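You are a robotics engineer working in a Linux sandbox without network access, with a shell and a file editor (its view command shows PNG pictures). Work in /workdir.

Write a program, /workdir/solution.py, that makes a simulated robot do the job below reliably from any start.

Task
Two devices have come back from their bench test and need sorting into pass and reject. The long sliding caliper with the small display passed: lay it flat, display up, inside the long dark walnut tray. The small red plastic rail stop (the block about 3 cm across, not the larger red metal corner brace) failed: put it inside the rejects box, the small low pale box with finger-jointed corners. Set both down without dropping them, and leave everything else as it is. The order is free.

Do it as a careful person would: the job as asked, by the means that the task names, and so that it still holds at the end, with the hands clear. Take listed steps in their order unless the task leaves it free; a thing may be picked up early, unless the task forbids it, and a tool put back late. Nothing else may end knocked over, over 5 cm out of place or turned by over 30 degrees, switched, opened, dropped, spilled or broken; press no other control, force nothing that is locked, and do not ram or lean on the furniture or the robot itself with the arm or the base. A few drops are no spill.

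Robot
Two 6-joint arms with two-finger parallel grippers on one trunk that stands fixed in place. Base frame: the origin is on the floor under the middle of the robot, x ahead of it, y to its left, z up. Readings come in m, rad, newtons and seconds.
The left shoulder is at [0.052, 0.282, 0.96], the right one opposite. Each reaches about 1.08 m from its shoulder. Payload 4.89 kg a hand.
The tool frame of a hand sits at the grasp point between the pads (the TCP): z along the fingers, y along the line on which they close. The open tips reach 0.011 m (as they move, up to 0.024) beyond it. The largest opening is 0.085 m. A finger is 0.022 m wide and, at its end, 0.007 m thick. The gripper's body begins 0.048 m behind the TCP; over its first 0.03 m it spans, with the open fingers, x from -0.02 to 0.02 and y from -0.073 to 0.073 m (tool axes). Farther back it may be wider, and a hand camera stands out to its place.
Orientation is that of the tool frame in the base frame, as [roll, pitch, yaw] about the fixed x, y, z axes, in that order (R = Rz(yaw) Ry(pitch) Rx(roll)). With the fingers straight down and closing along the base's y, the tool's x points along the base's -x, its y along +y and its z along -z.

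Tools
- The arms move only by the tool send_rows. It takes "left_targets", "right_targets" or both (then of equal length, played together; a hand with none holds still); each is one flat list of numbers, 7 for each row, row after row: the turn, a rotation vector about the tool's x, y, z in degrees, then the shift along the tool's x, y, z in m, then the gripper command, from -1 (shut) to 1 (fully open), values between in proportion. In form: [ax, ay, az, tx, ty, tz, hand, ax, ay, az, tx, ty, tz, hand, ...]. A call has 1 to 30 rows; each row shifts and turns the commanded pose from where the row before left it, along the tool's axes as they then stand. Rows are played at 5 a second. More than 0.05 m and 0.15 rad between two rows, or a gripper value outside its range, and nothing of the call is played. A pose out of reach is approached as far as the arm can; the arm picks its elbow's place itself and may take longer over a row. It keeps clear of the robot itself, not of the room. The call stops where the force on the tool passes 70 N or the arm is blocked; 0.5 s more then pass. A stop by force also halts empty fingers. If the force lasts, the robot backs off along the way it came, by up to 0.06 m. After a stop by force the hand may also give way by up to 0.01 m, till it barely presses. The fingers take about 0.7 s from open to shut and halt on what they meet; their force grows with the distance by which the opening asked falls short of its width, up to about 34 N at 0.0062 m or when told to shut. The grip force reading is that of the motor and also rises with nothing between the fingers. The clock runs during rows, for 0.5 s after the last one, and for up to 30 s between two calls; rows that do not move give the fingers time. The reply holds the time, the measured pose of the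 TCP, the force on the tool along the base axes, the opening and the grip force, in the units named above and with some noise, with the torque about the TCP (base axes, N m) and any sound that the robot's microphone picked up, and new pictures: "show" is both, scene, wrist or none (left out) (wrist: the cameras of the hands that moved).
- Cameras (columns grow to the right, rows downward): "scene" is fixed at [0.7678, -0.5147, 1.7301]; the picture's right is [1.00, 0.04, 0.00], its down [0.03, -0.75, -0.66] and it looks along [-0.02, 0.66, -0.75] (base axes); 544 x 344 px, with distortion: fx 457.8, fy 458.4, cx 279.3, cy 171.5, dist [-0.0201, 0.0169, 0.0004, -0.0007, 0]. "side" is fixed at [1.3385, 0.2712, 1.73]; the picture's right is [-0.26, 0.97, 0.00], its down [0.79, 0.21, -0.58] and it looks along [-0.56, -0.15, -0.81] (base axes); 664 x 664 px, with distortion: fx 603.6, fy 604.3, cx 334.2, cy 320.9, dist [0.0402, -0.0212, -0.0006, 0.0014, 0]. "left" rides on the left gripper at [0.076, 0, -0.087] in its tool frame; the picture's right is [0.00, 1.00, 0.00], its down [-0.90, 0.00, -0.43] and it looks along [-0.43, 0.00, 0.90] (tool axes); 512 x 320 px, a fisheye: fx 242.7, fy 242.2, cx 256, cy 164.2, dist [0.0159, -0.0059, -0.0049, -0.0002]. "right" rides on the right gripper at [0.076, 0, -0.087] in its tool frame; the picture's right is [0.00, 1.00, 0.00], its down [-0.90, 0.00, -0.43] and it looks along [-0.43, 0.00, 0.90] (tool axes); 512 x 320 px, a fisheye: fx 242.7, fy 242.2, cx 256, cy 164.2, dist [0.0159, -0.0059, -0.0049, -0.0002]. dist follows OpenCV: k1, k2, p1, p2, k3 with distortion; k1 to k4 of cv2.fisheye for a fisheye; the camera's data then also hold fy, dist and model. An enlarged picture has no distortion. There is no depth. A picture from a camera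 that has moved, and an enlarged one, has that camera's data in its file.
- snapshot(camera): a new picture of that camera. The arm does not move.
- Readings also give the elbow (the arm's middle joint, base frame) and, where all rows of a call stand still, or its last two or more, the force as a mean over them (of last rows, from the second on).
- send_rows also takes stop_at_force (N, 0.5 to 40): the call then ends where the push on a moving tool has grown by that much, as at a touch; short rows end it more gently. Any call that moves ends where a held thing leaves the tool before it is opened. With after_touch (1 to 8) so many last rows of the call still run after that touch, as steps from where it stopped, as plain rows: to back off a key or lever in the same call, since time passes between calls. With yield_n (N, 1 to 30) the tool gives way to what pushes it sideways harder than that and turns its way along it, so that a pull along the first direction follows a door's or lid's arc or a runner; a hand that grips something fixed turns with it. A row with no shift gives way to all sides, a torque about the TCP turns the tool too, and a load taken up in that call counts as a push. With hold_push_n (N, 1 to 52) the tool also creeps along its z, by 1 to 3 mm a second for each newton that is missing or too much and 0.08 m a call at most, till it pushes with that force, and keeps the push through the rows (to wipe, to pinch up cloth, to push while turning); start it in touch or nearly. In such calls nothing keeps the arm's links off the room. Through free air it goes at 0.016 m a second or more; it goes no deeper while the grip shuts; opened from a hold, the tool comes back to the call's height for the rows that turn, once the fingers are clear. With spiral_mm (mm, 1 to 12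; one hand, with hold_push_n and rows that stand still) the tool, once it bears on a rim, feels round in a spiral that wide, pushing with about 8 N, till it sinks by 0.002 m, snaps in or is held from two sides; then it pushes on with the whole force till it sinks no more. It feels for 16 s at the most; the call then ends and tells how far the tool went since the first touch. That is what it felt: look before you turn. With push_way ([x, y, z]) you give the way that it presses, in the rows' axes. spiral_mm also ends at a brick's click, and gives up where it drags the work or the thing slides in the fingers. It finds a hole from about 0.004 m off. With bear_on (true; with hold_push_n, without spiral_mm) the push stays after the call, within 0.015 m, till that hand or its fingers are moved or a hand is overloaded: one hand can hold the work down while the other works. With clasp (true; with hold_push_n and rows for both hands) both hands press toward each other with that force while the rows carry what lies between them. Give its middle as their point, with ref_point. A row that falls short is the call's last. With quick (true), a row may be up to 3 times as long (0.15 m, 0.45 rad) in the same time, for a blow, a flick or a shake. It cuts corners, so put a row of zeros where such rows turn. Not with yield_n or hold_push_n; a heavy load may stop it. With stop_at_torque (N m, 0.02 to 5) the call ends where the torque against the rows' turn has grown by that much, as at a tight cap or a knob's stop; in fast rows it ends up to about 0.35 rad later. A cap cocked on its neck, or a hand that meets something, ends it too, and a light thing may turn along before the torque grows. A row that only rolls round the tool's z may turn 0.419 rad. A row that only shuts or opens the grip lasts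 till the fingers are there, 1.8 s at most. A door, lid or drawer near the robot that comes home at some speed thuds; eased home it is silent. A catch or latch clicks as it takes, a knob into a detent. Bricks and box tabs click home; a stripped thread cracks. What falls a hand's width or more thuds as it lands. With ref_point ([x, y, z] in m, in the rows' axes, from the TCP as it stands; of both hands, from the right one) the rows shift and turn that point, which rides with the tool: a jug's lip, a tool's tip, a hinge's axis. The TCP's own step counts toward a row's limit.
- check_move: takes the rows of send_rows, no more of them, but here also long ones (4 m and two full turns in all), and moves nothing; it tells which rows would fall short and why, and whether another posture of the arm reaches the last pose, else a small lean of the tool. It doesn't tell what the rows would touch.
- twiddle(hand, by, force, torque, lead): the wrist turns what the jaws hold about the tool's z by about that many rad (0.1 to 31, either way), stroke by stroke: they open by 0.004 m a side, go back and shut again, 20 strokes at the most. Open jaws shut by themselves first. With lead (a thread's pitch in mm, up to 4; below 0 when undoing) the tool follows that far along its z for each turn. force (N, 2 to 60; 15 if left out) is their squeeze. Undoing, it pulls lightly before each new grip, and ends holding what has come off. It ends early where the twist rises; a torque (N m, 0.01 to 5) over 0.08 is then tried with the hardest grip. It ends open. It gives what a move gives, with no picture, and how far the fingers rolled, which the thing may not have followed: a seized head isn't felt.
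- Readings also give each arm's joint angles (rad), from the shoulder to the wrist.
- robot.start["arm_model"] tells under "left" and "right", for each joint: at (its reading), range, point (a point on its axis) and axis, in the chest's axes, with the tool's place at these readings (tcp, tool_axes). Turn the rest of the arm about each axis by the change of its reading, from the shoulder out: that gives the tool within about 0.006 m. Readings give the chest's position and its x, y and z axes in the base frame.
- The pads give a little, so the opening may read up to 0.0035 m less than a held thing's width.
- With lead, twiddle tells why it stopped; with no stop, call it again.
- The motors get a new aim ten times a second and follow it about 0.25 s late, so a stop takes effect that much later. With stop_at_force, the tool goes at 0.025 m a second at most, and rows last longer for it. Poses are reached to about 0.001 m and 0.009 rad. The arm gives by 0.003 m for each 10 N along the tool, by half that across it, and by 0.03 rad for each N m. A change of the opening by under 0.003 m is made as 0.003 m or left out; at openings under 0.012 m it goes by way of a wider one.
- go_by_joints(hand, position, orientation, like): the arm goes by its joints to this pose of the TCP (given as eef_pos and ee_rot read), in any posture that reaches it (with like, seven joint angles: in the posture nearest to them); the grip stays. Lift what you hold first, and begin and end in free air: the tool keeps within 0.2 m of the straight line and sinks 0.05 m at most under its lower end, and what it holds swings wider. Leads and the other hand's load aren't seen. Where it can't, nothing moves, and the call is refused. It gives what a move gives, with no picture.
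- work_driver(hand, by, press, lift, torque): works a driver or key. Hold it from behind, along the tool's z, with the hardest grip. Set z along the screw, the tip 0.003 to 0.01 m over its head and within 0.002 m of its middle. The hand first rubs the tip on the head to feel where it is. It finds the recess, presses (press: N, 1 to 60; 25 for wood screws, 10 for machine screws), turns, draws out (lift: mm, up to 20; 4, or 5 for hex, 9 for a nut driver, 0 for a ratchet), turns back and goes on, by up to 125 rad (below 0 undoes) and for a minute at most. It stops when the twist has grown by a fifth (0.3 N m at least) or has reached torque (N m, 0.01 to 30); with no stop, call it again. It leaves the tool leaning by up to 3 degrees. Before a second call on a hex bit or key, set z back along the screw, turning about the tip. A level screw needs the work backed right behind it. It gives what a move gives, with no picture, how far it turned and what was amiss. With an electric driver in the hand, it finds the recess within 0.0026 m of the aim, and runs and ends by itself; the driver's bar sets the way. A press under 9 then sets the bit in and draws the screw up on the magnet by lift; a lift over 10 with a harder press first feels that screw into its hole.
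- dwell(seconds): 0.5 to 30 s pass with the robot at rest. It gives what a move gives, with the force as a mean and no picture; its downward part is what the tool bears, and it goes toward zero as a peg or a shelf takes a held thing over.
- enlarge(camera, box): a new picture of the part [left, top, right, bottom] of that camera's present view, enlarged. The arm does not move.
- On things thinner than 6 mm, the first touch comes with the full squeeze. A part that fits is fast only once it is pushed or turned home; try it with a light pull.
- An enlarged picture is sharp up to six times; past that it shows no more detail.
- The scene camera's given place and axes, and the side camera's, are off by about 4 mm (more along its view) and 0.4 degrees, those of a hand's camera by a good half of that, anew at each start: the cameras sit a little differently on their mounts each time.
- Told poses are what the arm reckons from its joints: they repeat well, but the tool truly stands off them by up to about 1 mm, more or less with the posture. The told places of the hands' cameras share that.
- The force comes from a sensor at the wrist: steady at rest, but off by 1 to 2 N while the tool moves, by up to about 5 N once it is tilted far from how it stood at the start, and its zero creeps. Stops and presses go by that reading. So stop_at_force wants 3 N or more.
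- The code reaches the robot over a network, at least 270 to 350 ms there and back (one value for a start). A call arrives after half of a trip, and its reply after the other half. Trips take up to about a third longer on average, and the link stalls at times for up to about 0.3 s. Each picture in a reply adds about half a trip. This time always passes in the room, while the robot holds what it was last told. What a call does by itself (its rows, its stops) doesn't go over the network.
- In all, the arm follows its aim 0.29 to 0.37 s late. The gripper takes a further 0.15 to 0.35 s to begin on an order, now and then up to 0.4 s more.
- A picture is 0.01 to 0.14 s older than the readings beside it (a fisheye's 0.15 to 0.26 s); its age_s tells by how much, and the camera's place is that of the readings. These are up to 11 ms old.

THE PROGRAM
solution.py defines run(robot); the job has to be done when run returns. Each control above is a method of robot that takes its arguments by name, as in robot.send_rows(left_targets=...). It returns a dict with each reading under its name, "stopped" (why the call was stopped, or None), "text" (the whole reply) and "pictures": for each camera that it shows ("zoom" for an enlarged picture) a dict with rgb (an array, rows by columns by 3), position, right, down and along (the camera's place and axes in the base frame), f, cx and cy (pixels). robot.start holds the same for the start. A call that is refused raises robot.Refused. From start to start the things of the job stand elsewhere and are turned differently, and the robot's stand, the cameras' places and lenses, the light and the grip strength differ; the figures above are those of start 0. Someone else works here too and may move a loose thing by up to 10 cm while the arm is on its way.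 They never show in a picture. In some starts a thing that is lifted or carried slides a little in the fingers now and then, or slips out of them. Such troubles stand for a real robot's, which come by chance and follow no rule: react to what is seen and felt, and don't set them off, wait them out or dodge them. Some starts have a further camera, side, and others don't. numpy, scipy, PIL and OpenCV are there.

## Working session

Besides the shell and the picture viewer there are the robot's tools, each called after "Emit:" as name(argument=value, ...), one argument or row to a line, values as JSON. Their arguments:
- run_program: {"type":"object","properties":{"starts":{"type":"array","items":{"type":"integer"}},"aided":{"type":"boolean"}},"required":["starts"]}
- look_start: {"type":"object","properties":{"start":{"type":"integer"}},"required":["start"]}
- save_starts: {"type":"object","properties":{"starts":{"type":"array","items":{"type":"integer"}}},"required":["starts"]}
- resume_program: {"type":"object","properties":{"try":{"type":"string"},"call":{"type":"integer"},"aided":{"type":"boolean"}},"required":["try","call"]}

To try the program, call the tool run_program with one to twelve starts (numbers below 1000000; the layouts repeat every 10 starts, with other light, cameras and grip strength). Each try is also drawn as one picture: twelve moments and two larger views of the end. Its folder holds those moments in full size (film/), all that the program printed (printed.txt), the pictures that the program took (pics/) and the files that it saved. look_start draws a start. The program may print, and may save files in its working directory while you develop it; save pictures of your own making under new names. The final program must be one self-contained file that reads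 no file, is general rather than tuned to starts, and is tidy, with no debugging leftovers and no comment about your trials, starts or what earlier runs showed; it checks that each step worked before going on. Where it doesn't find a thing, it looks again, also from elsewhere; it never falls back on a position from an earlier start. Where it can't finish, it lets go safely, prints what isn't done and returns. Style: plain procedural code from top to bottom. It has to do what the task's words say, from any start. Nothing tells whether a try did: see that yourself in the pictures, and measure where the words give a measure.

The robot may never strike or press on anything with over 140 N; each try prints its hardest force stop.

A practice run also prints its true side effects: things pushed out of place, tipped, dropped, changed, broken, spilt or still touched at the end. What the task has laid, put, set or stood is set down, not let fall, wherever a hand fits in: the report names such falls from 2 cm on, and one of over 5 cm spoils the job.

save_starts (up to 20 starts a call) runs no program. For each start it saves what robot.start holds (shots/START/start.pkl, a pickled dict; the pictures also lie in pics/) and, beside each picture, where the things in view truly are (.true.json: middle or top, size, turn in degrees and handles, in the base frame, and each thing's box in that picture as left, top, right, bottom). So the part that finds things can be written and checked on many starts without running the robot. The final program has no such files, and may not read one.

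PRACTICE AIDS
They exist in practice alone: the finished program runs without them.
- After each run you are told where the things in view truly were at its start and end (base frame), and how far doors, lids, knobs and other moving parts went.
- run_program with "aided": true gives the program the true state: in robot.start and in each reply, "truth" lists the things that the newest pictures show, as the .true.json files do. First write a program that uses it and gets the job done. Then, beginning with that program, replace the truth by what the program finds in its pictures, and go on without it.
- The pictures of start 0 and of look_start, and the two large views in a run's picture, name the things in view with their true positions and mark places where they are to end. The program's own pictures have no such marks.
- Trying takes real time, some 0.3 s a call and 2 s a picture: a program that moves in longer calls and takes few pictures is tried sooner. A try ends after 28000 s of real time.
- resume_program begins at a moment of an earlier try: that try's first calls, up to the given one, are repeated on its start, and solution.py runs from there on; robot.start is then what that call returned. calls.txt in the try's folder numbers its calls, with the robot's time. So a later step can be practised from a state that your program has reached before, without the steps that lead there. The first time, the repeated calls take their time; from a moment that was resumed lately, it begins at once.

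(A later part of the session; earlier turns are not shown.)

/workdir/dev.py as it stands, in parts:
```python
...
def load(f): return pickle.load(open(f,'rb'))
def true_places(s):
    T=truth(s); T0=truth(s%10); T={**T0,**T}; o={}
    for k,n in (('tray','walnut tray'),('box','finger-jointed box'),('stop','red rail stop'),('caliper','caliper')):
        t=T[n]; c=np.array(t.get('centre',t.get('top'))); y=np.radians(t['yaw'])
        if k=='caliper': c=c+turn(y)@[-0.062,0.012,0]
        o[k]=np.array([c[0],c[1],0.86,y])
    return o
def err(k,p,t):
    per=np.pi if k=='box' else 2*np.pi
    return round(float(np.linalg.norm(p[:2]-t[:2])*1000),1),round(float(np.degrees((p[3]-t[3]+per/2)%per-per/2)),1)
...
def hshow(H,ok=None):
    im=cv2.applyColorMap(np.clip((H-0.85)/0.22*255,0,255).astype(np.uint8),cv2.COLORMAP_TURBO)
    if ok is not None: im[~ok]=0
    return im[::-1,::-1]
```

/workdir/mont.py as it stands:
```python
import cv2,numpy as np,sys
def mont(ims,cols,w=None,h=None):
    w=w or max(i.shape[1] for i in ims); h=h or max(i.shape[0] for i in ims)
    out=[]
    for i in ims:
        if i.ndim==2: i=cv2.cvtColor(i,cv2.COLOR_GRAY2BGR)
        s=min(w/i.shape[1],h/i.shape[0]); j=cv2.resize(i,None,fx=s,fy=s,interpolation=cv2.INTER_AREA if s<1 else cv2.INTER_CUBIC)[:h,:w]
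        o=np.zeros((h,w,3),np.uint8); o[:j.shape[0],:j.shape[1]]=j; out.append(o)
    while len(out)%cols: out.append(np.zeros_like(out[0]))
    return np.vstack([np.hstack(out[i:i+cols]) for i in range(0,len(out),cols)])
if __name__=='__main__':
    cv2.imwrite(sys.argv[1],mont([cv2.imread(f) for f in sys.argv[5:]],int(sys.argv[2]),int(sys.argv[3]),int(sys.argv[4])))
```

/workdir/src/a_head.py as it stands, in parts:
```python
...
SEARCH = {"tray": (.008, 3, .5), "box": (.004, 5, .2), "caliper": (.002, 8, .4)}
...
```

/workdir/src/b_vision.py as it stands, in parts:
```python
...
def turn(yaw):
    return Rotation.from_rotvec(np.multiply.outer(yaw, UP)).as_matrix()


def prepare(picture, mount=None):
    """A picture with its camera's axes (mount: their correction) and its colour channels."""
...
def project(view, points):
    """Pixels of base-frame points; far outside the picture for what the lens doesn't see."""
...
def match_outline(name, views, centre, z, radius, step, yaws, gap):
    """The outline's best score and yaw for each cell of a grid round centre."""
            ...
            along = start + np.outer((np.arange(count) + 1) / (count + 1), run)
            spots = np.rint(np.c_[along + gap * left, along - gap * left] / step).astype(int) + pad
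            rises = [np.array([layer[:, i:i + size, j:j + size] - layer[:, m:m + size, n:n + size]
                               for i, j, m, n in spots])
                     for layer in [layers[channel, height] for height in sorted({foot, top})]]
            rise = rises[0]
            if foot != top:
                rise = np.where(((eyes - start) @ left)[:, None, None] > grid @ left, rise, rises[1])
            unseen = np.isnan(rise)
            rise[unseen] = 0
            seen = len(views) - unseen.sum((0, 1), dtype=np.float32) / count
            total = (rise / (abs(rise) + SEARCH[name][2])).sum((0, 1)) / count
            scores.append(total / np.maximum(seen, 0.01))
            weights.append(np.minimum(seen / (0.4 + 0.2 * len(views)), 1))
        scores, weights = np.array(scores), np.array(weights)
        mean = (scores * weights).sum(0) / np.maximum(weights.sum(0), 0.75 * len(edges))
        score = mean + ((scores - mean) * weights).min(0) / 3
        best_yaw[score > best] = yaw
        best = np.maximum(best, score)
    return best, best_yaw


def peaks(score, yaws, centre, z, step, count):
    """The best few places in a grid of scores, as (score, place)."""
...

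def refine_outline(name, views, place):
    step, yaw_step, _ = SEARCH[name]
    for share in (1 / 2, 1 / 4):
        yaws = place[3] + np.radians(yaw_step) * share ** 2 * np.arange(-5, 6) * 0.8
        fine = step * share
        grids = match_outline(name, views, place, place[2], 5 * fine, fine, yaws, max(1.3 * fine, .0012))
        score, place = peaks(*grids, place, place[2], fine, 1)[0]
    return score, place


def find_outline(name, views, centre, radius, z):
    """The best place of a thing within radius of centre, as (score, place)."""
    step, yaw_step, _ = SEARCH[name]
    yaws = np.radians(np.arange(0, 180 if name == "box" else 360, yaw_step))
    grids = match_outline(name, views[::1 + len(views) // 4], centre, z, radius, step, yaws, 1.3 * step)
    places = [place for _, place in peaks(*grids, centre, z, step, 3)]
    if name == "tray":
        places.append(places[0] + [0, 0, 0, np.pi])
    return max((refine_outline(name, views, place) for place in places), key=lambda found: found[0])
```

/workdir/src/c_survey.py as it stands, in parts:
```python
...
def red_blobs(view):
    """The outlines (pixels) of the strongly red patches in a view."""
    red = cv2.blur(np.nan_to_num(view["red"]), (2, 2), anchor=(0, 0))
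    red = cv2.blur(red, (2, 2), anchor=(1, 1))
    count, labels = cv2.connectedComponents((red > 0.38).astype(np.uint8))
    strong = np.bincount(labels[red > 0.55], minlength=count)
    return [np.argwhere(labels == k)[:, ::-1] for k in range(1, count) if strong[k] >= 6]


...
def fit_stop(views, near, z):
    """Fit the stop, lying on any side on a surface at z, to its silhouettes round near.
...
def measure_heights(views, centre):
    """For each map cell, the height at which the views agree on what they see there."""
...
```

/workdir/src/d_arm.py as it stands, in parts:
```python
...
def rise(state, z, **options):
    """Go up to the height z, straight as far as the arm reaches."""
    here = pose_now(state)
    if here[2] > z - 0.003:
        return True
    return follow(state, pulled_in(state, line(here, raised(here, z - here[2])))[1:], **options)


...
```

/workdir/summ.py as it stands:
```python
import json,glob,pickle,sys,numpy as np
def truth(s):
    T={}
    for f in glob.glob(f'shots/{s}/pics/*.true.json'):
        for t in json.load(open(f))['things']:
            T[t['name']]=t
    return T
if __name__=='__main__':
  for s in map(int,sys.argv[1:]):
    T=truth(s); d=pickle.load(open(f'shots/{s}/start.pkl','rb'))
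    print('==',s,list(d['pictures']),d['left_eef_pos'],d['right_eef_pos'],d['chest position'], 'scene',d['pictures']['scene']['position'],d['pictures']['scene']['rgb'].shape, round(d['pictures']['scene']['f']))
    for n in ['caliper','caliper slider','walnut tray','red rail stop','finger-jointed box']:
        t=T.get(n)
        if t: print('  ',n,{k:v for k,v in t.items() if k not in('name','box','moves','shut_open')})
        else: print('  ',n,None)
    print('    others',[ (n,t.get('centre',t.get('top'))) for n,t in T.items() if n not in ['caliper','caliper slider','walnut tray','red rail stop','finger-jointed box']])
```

Emit:
run_program(
  starts=[0,2,5,9],
  aided=true,
)

```text
start 0: the program ran to its end; ended at 59 s after 34 calls; force stops 0; side effects: none; picture: runs/006_start0/film.png
truly, at the start (base frame, m): caliper middle [0.858, 0.088, 0.863], turned 0.0 degrees; walnut tray middle [0.908, 0.232, 0.909], turned 0.0 degrees; red rail stop middle [0.676, -0.057, 0.875], turned -45.0 degrees; finger-jointed box top [0.91, 0.038, 0.865], turned -176.0 degrees; thin lath middle [0.714, -0.222, 0.866], turned 5.0 degrees; small plywood box middle [0.735, 0.475, 0.96], turned 0.0 degrees; spruce slat middle [0.752, -0.27, 0.865], turned 13.0 degrees; inner runner rail middle [0.795, -0.22, 0.89], slid to 0.0 (shut 0.0, open 0.14); drawer runner middle [0.796, -0.22, 0.89], turned -21.0 degrees; stained rail middle [0.802, -0.178, 0.871], turned 0.0 degrees; tapered strip middle [0.758, -0.33, 0.869], turned 6.0 degrees; caliper slider middle [0.796, 0.098, 0.868], slid to 0.016 (shut 0.0, open 0.135); plywood beam middle [0.845, 0.372, 0.897], turned 0.0 degrees
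truly, at the end (base frame, m): caliper middle [0.858, 0.088, 0.863], turned 0.0 degrees; walnut tray middle [0.908, 0.232, 0.909], turned 0.0 degrees; red rail stop middle [0.676, -0.057, 0.875], turned -45.0 degrees; finger-jointed box top [0.91, 0.038, 0.865], turned -176.0 degrees; small plywood box middle [0.735, 0.475, 0.96], turned 0.0 degrees; thin lath middle [0.714, -0.222, 0.866], turned 5.0 degrees
truly, parts that move: inner runner rail slides from 0 (shut) to 140 (open) mm: 0 at the start, 0 to 0 on the way, 0 at the end; caliper slider slides from 0 (shut) to 135 (open) mm: 16 at the start, 16 to 16 on the way, 16 at the end
left [-0.0033 -0.0037 -0.0016  0.001   0.0002 -0.0012] 28.2
left [-0.0033 -0.0037 -0.0016  0.001   0.0002 -0.0012] 55.7

start 2: the program ran to its end; ended at 61 s after 34 calls; force stops 0; side effects: none; picture: runs/006_start2/film.png
truly, at the start (base frame, m): caliper middle [0.598, -0.615, 0.863], turned -45.0 degrees; walnut tray middle [0.736, -0.548, 0.909], turned -45.0 degrees; red rail stop middle [0.362, -0.547, 0.875], turned 161.0 degrees; finger-jointed box top [0.541, -0.72, 0.865], turned -139.0 degrees; caliper slider middle [0.561, -0.564, 0.868], slid to 0.016 (shut 0.0, open 0.135); small plywood box middle [0.785, -0.254, 0.96], turned -45.0 degrees; thin lath middle [0.278, -0.732, 0.866], turned -40.0 degrees; stained rail middle [0.372, -0.764, 0.871], turned -45.0 degrees; finger-jointed box middle [0.541, -0.72, 0.89], turned -139.0 degrees
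truly, at the end (base frame, m): caliper middle [0.598, -0.615, 0.863], turned -45.0 degrees; walnut tray middle [0.736, -0.548, 0.909], turned -45.0 degrees; red rail stop middle [0.362, -0.547, 0.875], turned 161.0 degrees; finger-jointed box top [0.541, -0.72, 0.865], turned -139.0 degrees; caliper slider middle [0.561, -0.564, 0.868], slid to 0.016 (shut 0.0, open 0.135); thin lath middle [0.278, -0.732, 0.866], turned -40.0 degrees; stained rail middle [0.372, -0.764, 0.871], turned -45.0 degrees; finger-jointed box middle [0.541, -0.72, 0.89], turned -139.0 degrees
truly, parts that move: caliper slider slides from 0 (shut) to 135 (open) mm: 16 at the start, 16 to 16 on the way, 16 at the end; inner runner rail slides from 0 (shut) to 140 (open) mm: 0 at the start, 0 to 0 on the way, 0 at the end
right [-0.0026  0.0006 -0.0011  0.0033 -0.0008 -0.0039] 29.0
right [-0.0026  0.0006 -0.0011  0.0033 -0.0008 -0.0039] 57.3

start 5: the program ran to its end; ended at 60 s after 35 calls; force stops 0; side effects: none; picture: runs/006_start5/film.png
truly, at the start (base frame, m): caliper middle [0.858, 0.038, 0.863], turned 0.0 degrees; walnut tray middle [0.908, 0.182, 0.909], turned 0.0 degrees; red rail stop middle [0.817, -0.093, 0.875], turned 133.0 degrees; finger-jointed box top [0.92, -0.05, 0.865], turned 90.0 degrees; thin lath middle [0.714, -0.272, 0.866], turned 5.0 degrees; small plywood box middle [0.735, 0.425, 0.96], turned 0.0 degrees; inner runner rail middle [0.795, -0.27, 0.89], slid to 0.0 (shut 0.0, open 0.14); drawer runner middle [0.796, -0.27, 0.89], turned -21.0 degrees; spruce slat middle [0.752, -0.32, 0.865], turned 13.0 degrees; stained rail middle [0.802, -0.228, 0.871], turned 0.0 degrees; tapered strip middle [0.758, -0.38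, 0.869], turned 6.0 degrees
truly, at the end (base frame, m): caliper middle [0.858, 0.038, 0.863], turned 0.0 degrees; walnut tray middle [0.908, 0.182, 0.909], turned 0.0 degrees; red rail stop middle [0.817, -0.093, 0.875], turned 133.0 degrees; finger-jointed box top [0.92, -0.05, 0.865], turned 90.0 degrees; small plywood box middle [0.735, 0.425, 0.96], turned 0.0 degrees; thin lath middle [0.714, -0.272, 0.866], turned 5.0 degrees
truly, parts that move: inner runner rail slides from 0 (shut) to 140 (open) mm: 0 at the start, 0 to 0 on the way, 0 at the end; caliper slider slides from 0 (shut) to 135 (open) mm: 16 at the start, 16 to 16 on the way, 16 at the end
right [ 0.0012  0.0036 -0.0034  0.0014 -0.0025  0.0022] 25.7
left [-0.0024  0.0032 -0.0017  0.0023 -0.0002 -0.0014] 56.0

start 9: the program ran to its end; ended at 64 s after 35 calls; force stops 0; side effects: none; picture: runs/006_start9/film.png
truly, at the start (base frame, m): caliper middle [0.908, 0.038, 0.863], turned 0.0 degrees; walnut tray middle [0.958, 0.182, 0.909], turned 0.0 degrees; red rail stop middle [0.814, -0.035, 0.875], turned -38.0 degrees; finger-jointed box top [0.964, -0.035, 0.865], turned 174.0 degrees; thin lath middle [0.764, -0.272, 0.866], turned 5.0 degrees; spruce slat middle [0.802, -0.32, 0.865], turned 13.0 degrees; inner runner rail middle [0.845, -0.27, 0.89], slid to 0.0 (shut 0.0, open 0.14); drawer runner middle [0.846, -0.27, 0.89], turned -21.0 degrees; stained rail middle [0.852, -0.228, 0.871], turned 0.0 degrees; small plywood box middle [0.785, 0.425, 0.96], turned 0.0 degrees; tapered strip middle [0.808, -0.38, 0.869], turned 6.0 degrees
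truly, at the end (base frame, m): caliper middle [0.908, 0.038, 0.863], turned 0.0 degrees; walnut tray middle [0.958, 0.182, 0.909], turned 0.0 degrees; red rail stop middle [0.814, -0.035, 0.875], turned -38.0 degrees; finger-jointed box top [0.964, -0.035, 0.865], turned 174.0 degrees; thin lath middle [0.764, -0.272, 0.866], turned 5.0 degrees; small plywood box middle [0.785, 0.425, 0.96], turned 0.0 degrees
truly, parts that move: inner runner rail slides from 0 (shut) to 140 (open) mm: 0 at the start, 0 to 0 on the way, 0 at the end; caliper slider slides from 0 (shut) to 135 (open) mm: 16 at the start, 16 to 16 on the way, 16 at the end
right [-0.0017  0.0025 -0.0024 -0.0001 -0.      0.0049] 27.3
left [ 0.0016  0.0009 -0.0029  0.0002  0.0003  0.0046] 58.8
```

```bash
cd /workdir; cat > t7.py <<'E'
from dev import *
out=[]
for s in (0,2,5,9):
    T=true_places(s)
    for c,V in load(f'runs/006_start{s}/surveys.pkl'):
        V=[{k:(x.astype(np.float32) if k in ("light","pale","blue","red") else x) for k,x in v.items()} for v in V]
        line=f'{s}'; t=time.time()
        for k in ('tray','box','caliper'):
            sc,p=find_outline(k,V,c,0.36 if k=='tray' else 0.26,0.86); line+=f' | {k} {sc:.2f} {err(k,p,T[k])}'
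        f=fit_stop(V,T['stop'][:3]+[0,0,.015],0.86); e=Rotation.from_matrix(turn(T['stop'][3]).T@f[2]).magnitude()
        t1=time.time(); H=measure_heights(V,c)
        print(line,f'| stop {f[0]*1000:.1f}',(1000*(f[1]-T['stop'][:3])).round(1),round(np.degrees(e)),f'{t1-t:.1f}s {time.time()-t1:.1f}s',flush=True)
        out.append(hshow(H))
cv2.imwrite('v/m.png',mont(out,4))
E
python3 t7.py
```

```text
0 | tray 0.29 (5.0, 0.4) | box 0.31 (1.1, 0.0) | caliper 0.38 (1.5, 0.4) | stop 3.0 [1.3 0.4 0. ] 3 3.8s 1.6s
0 | tray 0.26 (6.0, -0.5) | box 0.37 (1.0, 0.0) | caliper 0.23 (1.6, -0.8) | stop 3.5 [ 1.7 -0.3  0. ] 15 3.8s 1.8s
2 | tray 0.25 (2.5, -0.6) | box 0.40 (1.6, 1.0) | caliper 0.43 (0.4, 0.6) | stop 3.8 [ 0.2 -1.2  0. ] 1 3.8s 1.9s
2 | tray 0.29 (1.4, -0.5) | box 0.38 (1.4, -0.2) | caliper 0.27 (1.5, -1.0) | stop 3.5 [ -4.4 -13.5  16. ] 121 3.8s 2.2s
5 | tray 0.24 (0.7, 1.1) | box 0.25 (0.7, 2.0) | caliper 0.46 (0.5, 0.8) | stop 1.6 [0.9 0.5 0. ] 1 3.8s 1.9s
5 | tray 0.27 (6.3, 0.5) | box 0.34 (1.4, -1.0) | caliper 0.22 (1.6, -0.8) | stop 2.1 [ 2.9 -2.2  0. ] 97 3.5s 1.5s
9 | tray 0.25 (3.2, -0.4) | box 0.38 (1.0, 0.0) | caliper 0.42 (1.1, 0.8) | stop 1.9 [-0.1 -0.1  0. ] 2 3.3s 1.7s
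9 | tray 0.24 (2.8, -0.5) | box 0.36 (1.4, 0.0) | caliper 0.24 (1.1, -0.8) | stop 2.8 [ 0.5 -1.9  0. ] 14 3.9s 1.9s
```

View /workdir/v/m.png

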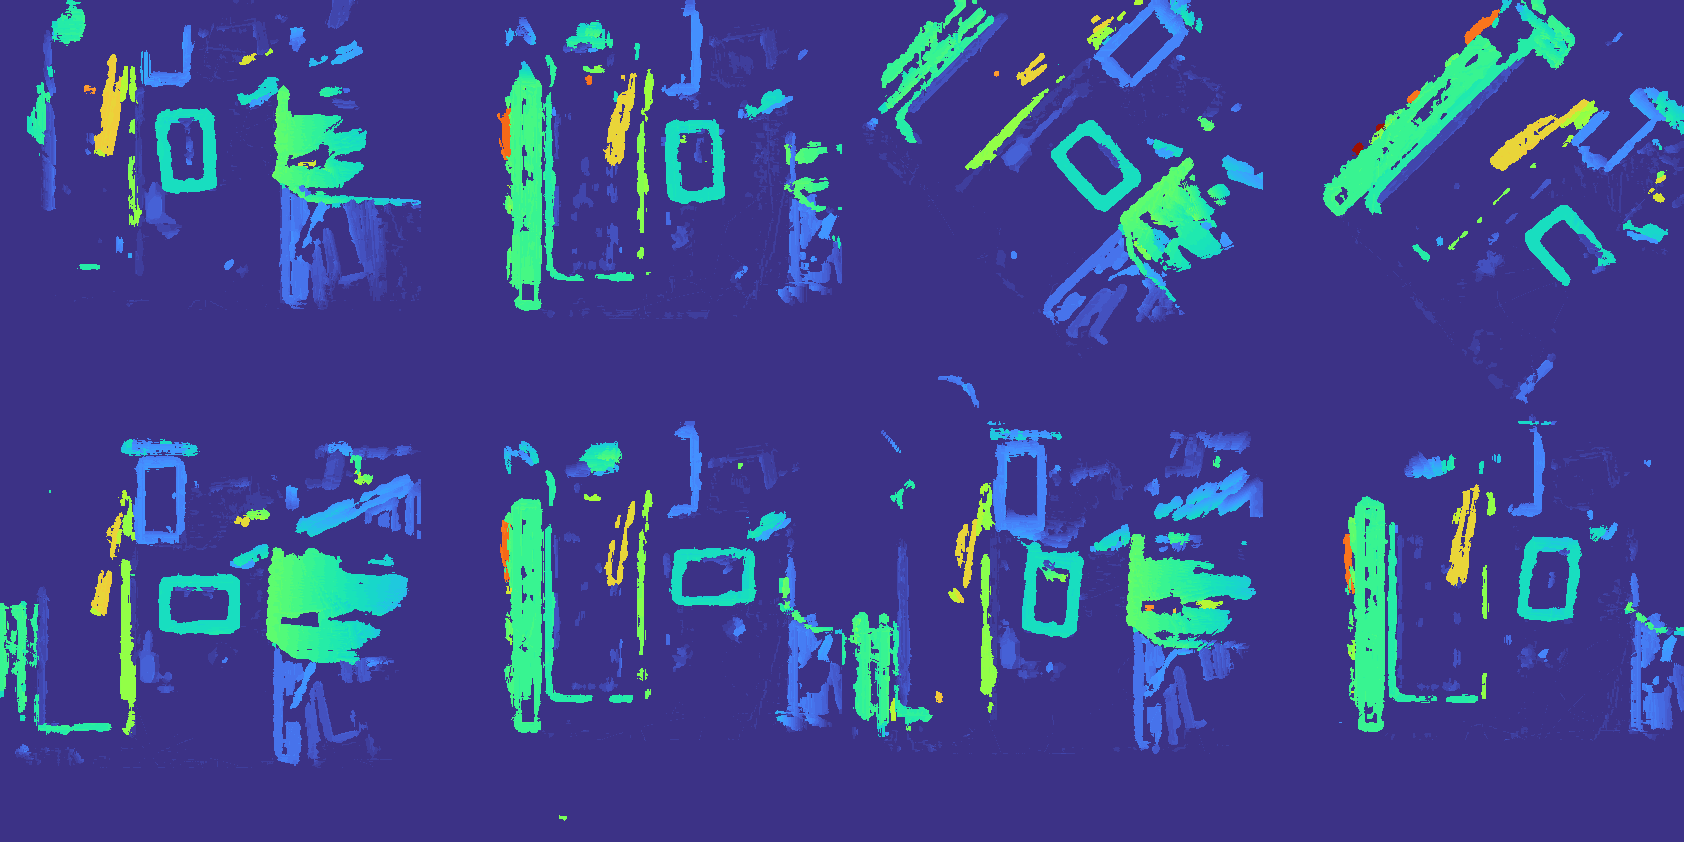

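```bash
cd /workdir; python3 - <<'E'
s=open('src/b_vision.py').read()
i=s.index('            unseen = np.isnan(rise)'); j=s.index('        best_yaw[score > best]')
s=s[:i]+'''            unseen = np.isnan(rise)
            rise[unseen] = 0
            weights.append(1 - unseen.mean(0, dtype=np.float32))
            scores.append((rise / (abs(rise) + SEARCH[name][2])).mean(0))
        scores, weights = np.array(scores), np.array(weights)
        mean = scores.sum(0) / np.maximum(weights.sum(0), 0.7 * len(edges))
        by_view = mean + (scores - mean * weights).min(0) / 3
        score = np.sort(by_view, 0)[len(views) * 2 // 5:].mean(0)
'''+s[j:]
i=s.index('def refine_outline'); j=s.index('def find_outline')
s=s[:i]+'''def refine_outline(name, views, place):
    """Settle an outline near a place on finer and finer grids; gives (score, place)."""
    step, yaw_step = SEARCH[name][0], np.radians(SEARCH[name][1]) / 2
    while step > 0.0011 or (name == "caliper" and step > 0.0006):
        step, yaw_step = step / 2, yaw_step / 2.5
        yaws = place[3] + yaw_step * np.arange(-5, 6)
        grids = match_outline(name, views, place, place[2], 5 * step, step, yaws, max(1.3 * step, .0017))
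        score, place = peaks(*grids, place, place[2], step, 1)[0]
    return score, place


'''+s[j:]
s=s.replace("views[::1 + len(views) // 4]","views[::1 + len(views) // 5]")
open('src/b_vision.py','w').write(s)
s=open('src/c_survey.py').read()
s=s.replace('''    """The outlines (pixels) of the strongly red patches in a view."""
    red = cv2.blur(np.nan_to_num(view["red"]), (2, 2), anchor=(0, 0))
    red = cv2.blur(red, (2, 2), anchor=(1, 1))
''','''    """The pixels of each strongly red patch that lies wholly within the view."""
    red = cv2.GaussianBlur(np.nan_to_num(view["red"]), (3, 3), 0)
    rim = cv2.dilate(np.isnan(view["red"]).astype(np.uint8), np.ones((5, 5)), borderValue=1) > 0
''').replace('''minlength=count)
''','''minlength=count)
    strong[labels[rim]] = 0
''')
open('src/c_survey.py','w').write(s)
E
cat > t8.py <<'E'
from dev import *
for s in (0,2,5,9):
    T=true_places(s)
    for c,V in load(f'runs/006_start{s}/surveys.pkl'):
        V=[{k:(x.astype(np.float32) if k in ("light","pale","blue","red") else x) for k,x in v.items()} for v in V]
        line=f'{s}'; t=time.time()
        for k in ('tray','box','caliper'):
            sc,p=find_outline(k,V,c,0.36 if k=='tray' else 0.26,0.86); d=turn(T[k][3]).T@(p-T[k])[:3]*1000; line+=f' | {k} {sc:.2f} {d[0]:.1f} {d[1]:.1f} {err(k,p,T[k])[1]}'
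            if k=='tray': line+=f' flip {refine_outline(k,V,p+[0,0,0,np.pi])[0]:.2f}'
        F=[fit_stop([v],T['stop'][:3]+[0,0,.015],0.86) for v in V]
        print(line,f'{time.time()-t:.1f}s\n     stop',[(round(f[0]*1000,1),round(np.linalg.norm(f[1]+f[2][:,2]*.015-T['stop'][:3]-[0,0,.015])*1000),round(np.degrees(Rotation.from_matrix(turn(T['stop'][3]).T@f[2]).magnitude()))) for f in F if f].__repr__().replace('np.float64','').replace(' ',''),flush=True)
T=true_places(0); w=np.array([-0.0033,-0.0037,-0.0016,0.001,0.0002,-0.0012])
for k in range(2,8):
    f=fit_stop([prepare(load(f'runs/004_start0/z{k:02d}.pkl'),w)],T['stop'][:3]+[0,0,.015],0.86); print(round(f[0]*1000,2),(1000*(f[1]-T['stop'][:3])).round(1),round(np.degrees(Rotation.from_matrix(turn(T['stop'][3]).T@f[2]).magnitude())))
E
python3 t8.py
```

```text
0 | tray 0.25 5.0 0.5 -0.0 flip 0.14 | box 0.40 -1.0 0.6 -0.4 | caliper 0.47 1.5 1.0 -0.6 7.3s
     stop [((3.5),2,21),((3.0),1,3),((4.5),6,160),((3.8),4,115),((2.5),1,15),((1.1),2,177),((0.9),4,90)]
0 | tray 0.27 -3.0 1.0 0.0 flip 0.16 | box 0.44 -1.0 0.1 0.0 | caliper 0.41 1.5 0.0 0.6 6.4s
     stop [((2.7),5,39),((2.8),3,21),((3.0),1,21),((2.5),2,15),((2.3),4,133),((3.8),2,141)]
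2 | tray 0.22 2.1 -1.4 -0.5 flip 0.16 | box 0.47 0.8 -1.4 1.6 | caliper 0.51 -0.2 0.0 0.2 7.1s
     stop [((3.7),6,90),((2.7),3,117),((7.1),10,179),((1.6),2,89),((2.4),1,1),((2.0),1,7),((2.1),1,5)]
2 | tray 0.26 -4.9 -0.7 0.0 flip 0.18 | box 0.44 -1.3 -1.4 0.2 | caliper 0.46 0.2 1.1 -0.8 5.8s
     stop [((1.8),7,163),((2.1),7,152),((4.2),5,151),((2.8),5,123),((2.0),0,7)]
5 | tray 0.25 4.5 0.5 0.1 flip 0.14 | box 0.38 0.5 -0.5 0.0 | caliper 0.53 1.0 -0.0 0.6 6.5s
     stop [((1.5),3,85),((1.4),3,97),((1.6),1,7),((1.4),1,1),((1.4),1,1),((1.4),1,1),((1.2),1,1),((1.6),1,5)]
5 | tray 0.27 5.0 2.0 0.0 flip 0.23 | box 0.42 1.0 -1.0 0.0 | caliper 0.37 0.5 1.5 -0.6 6.7s
     stop [((1.6),5,147),((1.4),6,131),((1.7),6,163),((1.6),4,97),((1.5),6,91),((1.5),4,97),((1.6),5,85)]
9 | tray 0.26 -1.0 -1.0 0.0 flip 0.15 | box 0.42 2.0 0.2 0.2 | caliper 0.51 -0.5 -0.5 1.0 6.7s
     stop [((2.5),2,118),((2.1),2,118),((1.7),2,170),((1.0),3,176),((1.0),3,178),((1.1),4,90),((1.3),2,180),((1.5),1,104)]
9 | tray 0.25 -3.0 -1.0 0.0 flip 0.19 | box 0.42 1.0 0.1 -0.2 | caliper 0.42 -0.5 -1.0 -0.6 7.0s
     stop [((2.8),4,149),((3.0),3,14),((2.9),4,133),((2.6),4,133),((2.5),5,130),((2.3),2,121),((2.5),1,114),((1.6),2,90)]
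0.43 [1.5 1.  0. ] 3
0.39 [1.7 0.3 0. ] 3
0.51 [2.2 0.1 0. ] 3
0.4 [ 1.4 -1.   0. ] 3
0.26 [3.5 0.5 0. ] 3
0.34 [2.9 1.4 0. ] 3
```

```bash
cd /workdir; cat > t9.py <<'E'
from dev import *
out=[]
for s in (0,2,9):
    T=true_places(s); c,V=load(f'runs/006_start{s}/surveys.pkl')[0]
    for v in V:
        u,w=project(v,T['stop'][:3]+[0,0,.015]).astype(int)
        if min(u,w)<20: out+=[np.zeros((9,9,3),np.uint8)]; continue
        im=cv2.resize(v['rgb'][w-20:w+20,u-20:u+20,::-1],None,fx=4,fy=4,interpolation=cv2.INTER_NEAREST)
        red=cv2.resize(np.nan_to_num(v['red'].astype(np.float32))[w-20:w+20,u-20:u+20],None,fx=4,fy=4)
        for th,col in ((0.38,(0,255,0)),(0.22,(255,255,0))):
            cv2.drawContours(im,cv2.findContours((red>th).astype(np.uint8),1,1)[0],-1,col,1)
        out.append(im)
cv2.imwrite('v/m.png',mont(out,8))
E
python3 t9.py
```

```text
(no output)
```

View /workdir/v/m.png

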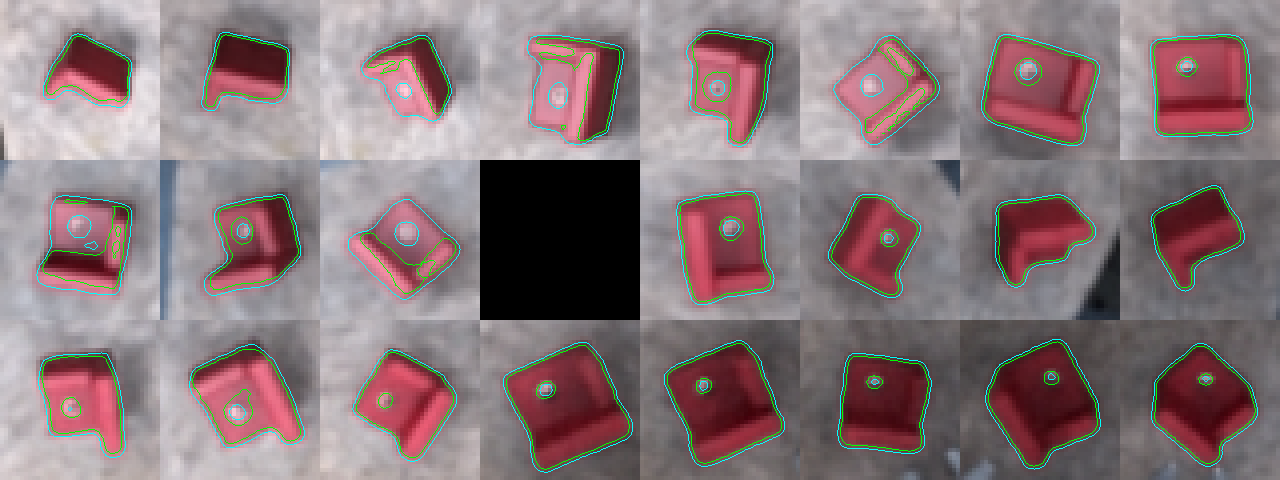

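```bash
cd /workdir; ls; wc -l src/*.py; cat src/a_head.py src/b_vision.py
```

```text
base_explore.py
dev.py
lib0.py
mont.py
pics
rec.py
runs
shots
solution.py
src
start0
summ.py
t1.py
t2.py
t3.py
t4.py
t5.py
t6.py
t7.py
t8.py
t9.py
v
w4.npy
   59 src/a_head.py
  136 src/b_vision.py
  141 src/c_survey.py
  162 src/d_arm.py
   36 src/e_look.py
  534 total
"""Lay the caliper in the walnut tray and put the red rail stop in the rejects box.

A tool pose is [x, y, z, yaw, lean_x, lean_y]: fingers down, turned by yaw, then leant by the
rotation vector (lean_x, lean_y, 0). A thing's place is [x, y, z of what it stands on, yaw].
"""
import itertools

import cv2
import numpy as np
from scipy.optimize import least_squares
from scipy.spatial import ConvexHull
from scipy.spatial.transform import Rotation

BENCH = 0.86
UP = np.array([0.0, 0.0, 1.0])


def ring(channel, x0, x1, y0, y1, foot, top, sign):
    """A rectangle's four edges; the channel is higher inside for sign 1, outside for -1."""
    corners = np.array([(x0, y0), (x1, y0), (x1, y1), (x0, y1), (x0, y0)])
    return [(channel, *corners[k:k + 2][::sign], foot, top) for k in range(4)]


# Solids as blocks (x0, x1, y0, y1, top), in each thing's own frame.
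BLOCKS = {
    "tray": [(-.245, .245, -.100, -.084, .097), (-.240, .240, .084, .100, .077),
             (-.240, -.224, -.084, .084, .077), (.224, .240, -.084, .084, .077)],
    "box": [(-.075, .075, -.050, -.037, .060), (-.075, .075, .037, .050, .060),
            (-.075, -.062, -.037, .037, .060), (.062, .075, -.037, .037, .060)],
    "caliper": [(-.0255, .0255, -.0135, .0135, .016), (-.056, .180, -.008, .008, .0075),
                (-.056, -.011, -.048, .024, .007), (.023, .035, -.021, -.009, .011)],
    "stop": [(-.016, .016, -.014, .014, .008), (-.016, .016, .007, .014, .030),
             (-.016, -.009, -.014, .007, .022)],
}
# Containers: half length and half width inside, and the height of the floor.
INSIDE = {"tray": (.224, .084, .009), "box": (.062, .037, .005)}

# Outlines as edges (channel, from, to, foot, top), the channel being higher on their left.
# A camera on that side sees the edge at its foot, any other at its top.
OUTLINES = {
    "tray": ring("pale", -.224, .224, -.084, .084, .009, .097, 1)[:1]
    + ring("pale", -.224, .224, -.084, .084, .009, .075, 1)[1:]
    + ring("light", -.245, .245, -.1, .1, 0, .097, -1)[:1],
    "box": ring("light", -.075, .075, -.05, .05, .06, .06, 1)
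    + ring("light", -.062, .062, -.037, .037, .06, .06, -1),
    "caliper": ring("light", -.020, .016, -.007, .007, .016, .016, 1)
    + ring("light", -.0255, .0255, -.0135, .0135, .0075, .016, -1)
    + ring("blue", .032, .14, -.0055, .0055, .0075, .0075, 1)[::2],
}
# For each outline: grid step and yaw step (degrees) of the first search, and its usual contrast.
SEARCH = {"tray": (.008, 3, .5), "box": (.004, 5, .2), "caliper": (.002, 8, .4)}

MAP_STEP, MAP_CELLS = 0.002, 210
HIGH = BENCH + 0.25
WRIST_TO_TCP, WRIST_LINK, WRIST_OFFSET, STRETCH = 0.242, 0.1, 0.134, 0.808
# Survey views: metres ahead of and left of the spot, height over HIGH, yaw and forward lean.
SURVEY = [(-.07, .10, .02, -1.2, .1), (.05, .06, 0, -1.57, 0), (-.03, .03, .05, -.6, 0),
          (.07, .01, 0, 0, .1), (-.09, -.01, .02, 0, .2), (-.02, -.04, .04, .6, 0),
          (.04, -.05, 0, 1.57, 0), (-.06, -.10, .01, 1.2, .1)]


# ---------------------------------------------------------------- pictures

def turn(yaw):
    return Rotation.from_rotvec(np.multiply.outer(yaw, UP)).as_matrix()


def prepare(picture, mount=None):
    """A picture with its camera's axes (mount: their correction) and its colour channels."""
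    view = dict(picture)
    left, _, right = np.linalg.svd(np.array([picture[k] for k in ("right", "down", "along")]).T)
    view["axes"] = left @ right
    if mount is not None:
        view["position"] = picture["position"] + view["axes"] @ mount[3:6]
        view["axes"] = view["axes"] @ Rotation.from_rotvec(mount[:3]).as_matrix()
    red, green, blue = np.moveaxis(picture["rgb"].astype(np.float32) + 12, 2, 0)
    view["light"] = np.log(red + green)
    view["pale"] = np.log(green) + 3 * np.log(green / red)
    view["blue"] = np.log(blue / red)
    view["red"] = np.log(red / np.maximum(green, blue))
    return view


def project(view, points):
    """Pixels of base-frame points; far outside the picture for what the lens doesn't see."""
    x, y, z = np.moveaxis((points - view["position"]) @ view["axes"], -1, 0)
    k = view.get("dist", np.zeros(5))
    if view.get("model") == "fisheye":
        radius = np.hypot(x, y) + 1e-9
        angle = np.arctan2(radius, z)
        scale = angle * np.polyval([*k[::-1], 1], angle ** 2) / radius
        a, b, seen = x * scale, y * scale, angle < 1.05
    else:
        a, b = x / np.maximum(z, 1e-3), y / np.maximum(z, 1e-3)
        r2 = a * a + b * b
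        scale = 1 + r2 * (k[0] + r2 * (k[1] + r2 * k[4]))
        a, b, seen = (a * scale + 2 * k[2] * a * b + k[3] * (r2 + 2 * a * a),
                      b * scale + 2 * k[3] * a * b + k[2] * (r2 + 2 * b * b), r2 < 2)
    pixels = np.stack([view["cx"] + view["f"] * a, view["cy"] + view.get("fy", view["f"]) * b], -1)
    return np.where(seen[..., None], pixels, -1e4)


def rays(view, pixels):
    """Base-frame directions through pixels."""
    lens = np.array([[view["f"], 0, view["cx"]], [0, view.get("fy", view["f"]), view["cy"]], [0, 0, 1]])
    undistort = cv2.fisheye.undistortPoints if view.get("model") == "fisheye" else cv2.undistortPoints
    flat = undistort(np.array(pixels, float).reshape(-1, 1, 2), lens,
                     np.array(view.get("dist", np.zeros(5)), float)).reshape(-1, 2)
    ways = np.c_[flat, np.ones(len(flat))] @ view["axes"].T
    return ways / np.linalg.norm(ways, axis=1, keepdims=True)


def plan_view(view, channel, centre, cells, step, z):
    """The channel laid out on the plane at z, indexed [x, y], cells to each side; NaN if unseen."""
    knots = np.arange(-1, cells // 2 + 2) * 4 + 1.5 - cells
    x, y = np.meshgrid(centre[0] + step * knots, centre[1] + step * knots, indexing="ij")
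    pixels = project(view, np.dstack([x, y, np.full_like(x, z)])).astype(np.float32)
    pixels = cv2.resize(pixels, None, fx=4, fy=4)[4:2 * cells + 5, 4:2 * cells + 5]
    return cv2.remap(view[channel], pixels[..., 0], pixels[..., 1], cv2.INTER_LINEAR,
                     borderValue=np.nan)


# ---------------------------------------------------------------- finding things by their outline

def match_outline(name, views, centre, z, radius, step, yaws, gap):
    """The outline's best score and yaw for each cell of a grid round centre."""
    edges = OUTLINES[name]
    cells = int(round(radius / step))
    size = 2 * cells + 1
    pad = int((max(np.hypot(*end) for edge in edges for end in edge[1:3]) + gap) / step) + 2
    layers = {(channel, height): np.array([plan_view(view, channel, centre, cells + pad, step, z + height)
                                           for view in views])
              for channel, height in {(edge[0], height) for edge in edges for height in edge[3:]}}
    grid = centre[:2] + step * (np.dstack(np.mgrid[:size, :size]) - cells)
    eyes = np.array([view["position"][:2] for view in views])
    best, best_yaw = np.full((size, size), -9.0), np.zeros((size, size))
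    for yaw in yaws:
        scores, weights, rotation = [], [], turn(yaw)[:2, :2]
        for channel, start, end, foot, top in edges:
            start, run = rotation @ start, rotation @ (end - start)
            left = np.array([-run[1], run[0]]) / np.hypot(*run)
            count = int(np.clip(np.hypot(*run) / (4 * step), 3, 12))
            along = start + np.outer((np.arange(count) + 1) / (count + 1), run)
            spots = np.rint(np.c_[along + gap * left, along - gap * left] / step).astype(int) + pad
            rises = [np.array([layer[:, i:i + size, j:j + size] - layer[:, m:m + size, n:n + size]
                               for i, j, m, n in spots])
                     for layer in [layers[channel, height] for height in sorted({foot, top})]]
            rise = rises[0]
            if foot != top:
                rise = np.where(((eyes - start) @ left)[:, None, None] > grid @ left, rise, rises[1])
            unseen = np.isnan(rise)
            rise[unseen] = 0
            weights.append(1 - unseen.mean(0, dtype=np.float32))
            scores.append((rise / (abs(rise) + SEARCH[name][2])).mean(0))
        scores, weights = np.array(scores), np.array(weights)
        mean = scores.sum(0) / np.maximum(weights.sum(0), 0.7 * len(edges))
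        by_view = mean + (scores - mean * weights).min(0) / 3
        score = np.sort(by_view, 0)[len(views) * 2 // 5:].mean(0)
        best_yaw[score > best] = yaw
        best = np.maximum(best, score)
    return best, best_yaw


def peaks(score, yaws, centre, z, step, count):
    """The best few places in a grid of scores, as (score, place)."""
    found = []
    score = score.copy()
    for _ in range(count):
        i, j = np.unravel_index(score.argmax(), score.shape)
        x, y = centre[:2] + step * (np.array([i, j]) - len(score) // 2)
        found.append((score[i, j], np.array([x, y, z, yaws[i, j]])))
        score[max(i - 5, 0):i + 6, max(j - 5, 0):j + 6] = -9
    return found


def refine_outline(name, views, place):
    """Settle an outline near a place on finer and finer grids; gives (score, place)."""
    step, yaw_step = SEARCH[name][0], np.radians(SEARCH[name][1]) / 2
    while step > 0.0011 or (name == "caliper" and step > 0.0006):
        step, yaw_step = step / 2, yaw_step / 2.5
        yaws = place[3] + yaw_step * np.arange(-5, 6)
        grids = match_outline(name, views, place, place[2], 5 * step, step, yaws, max(1.3 * step, .0017))
        score, place = peaks(*grids, place, place[2], step, 1)[0]
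    return score, place


def find_outline(name, views, centre, radius, z):
    """The best place of a thing within radius of centre, as (score, place)."""
    step, yaw_step, _ = SEARCH[name]
    yaws = np.radians(np.arange(0, 180 if name == "box" else 360, yaw_step))
    grids = match_outline(name, views[::1 + len(views) // 5], centre, z, radius, step, yaws, 1.3 * step)
    places = [place for _, place in peaks(*grids, centre, z, step, 3)]
    if name == "tray":
        places.append(places[0] + [0, 0, 0, np.pi])
    return max((refine_outline(name, views, place) for place in places), key=lambda found: found[0])
```

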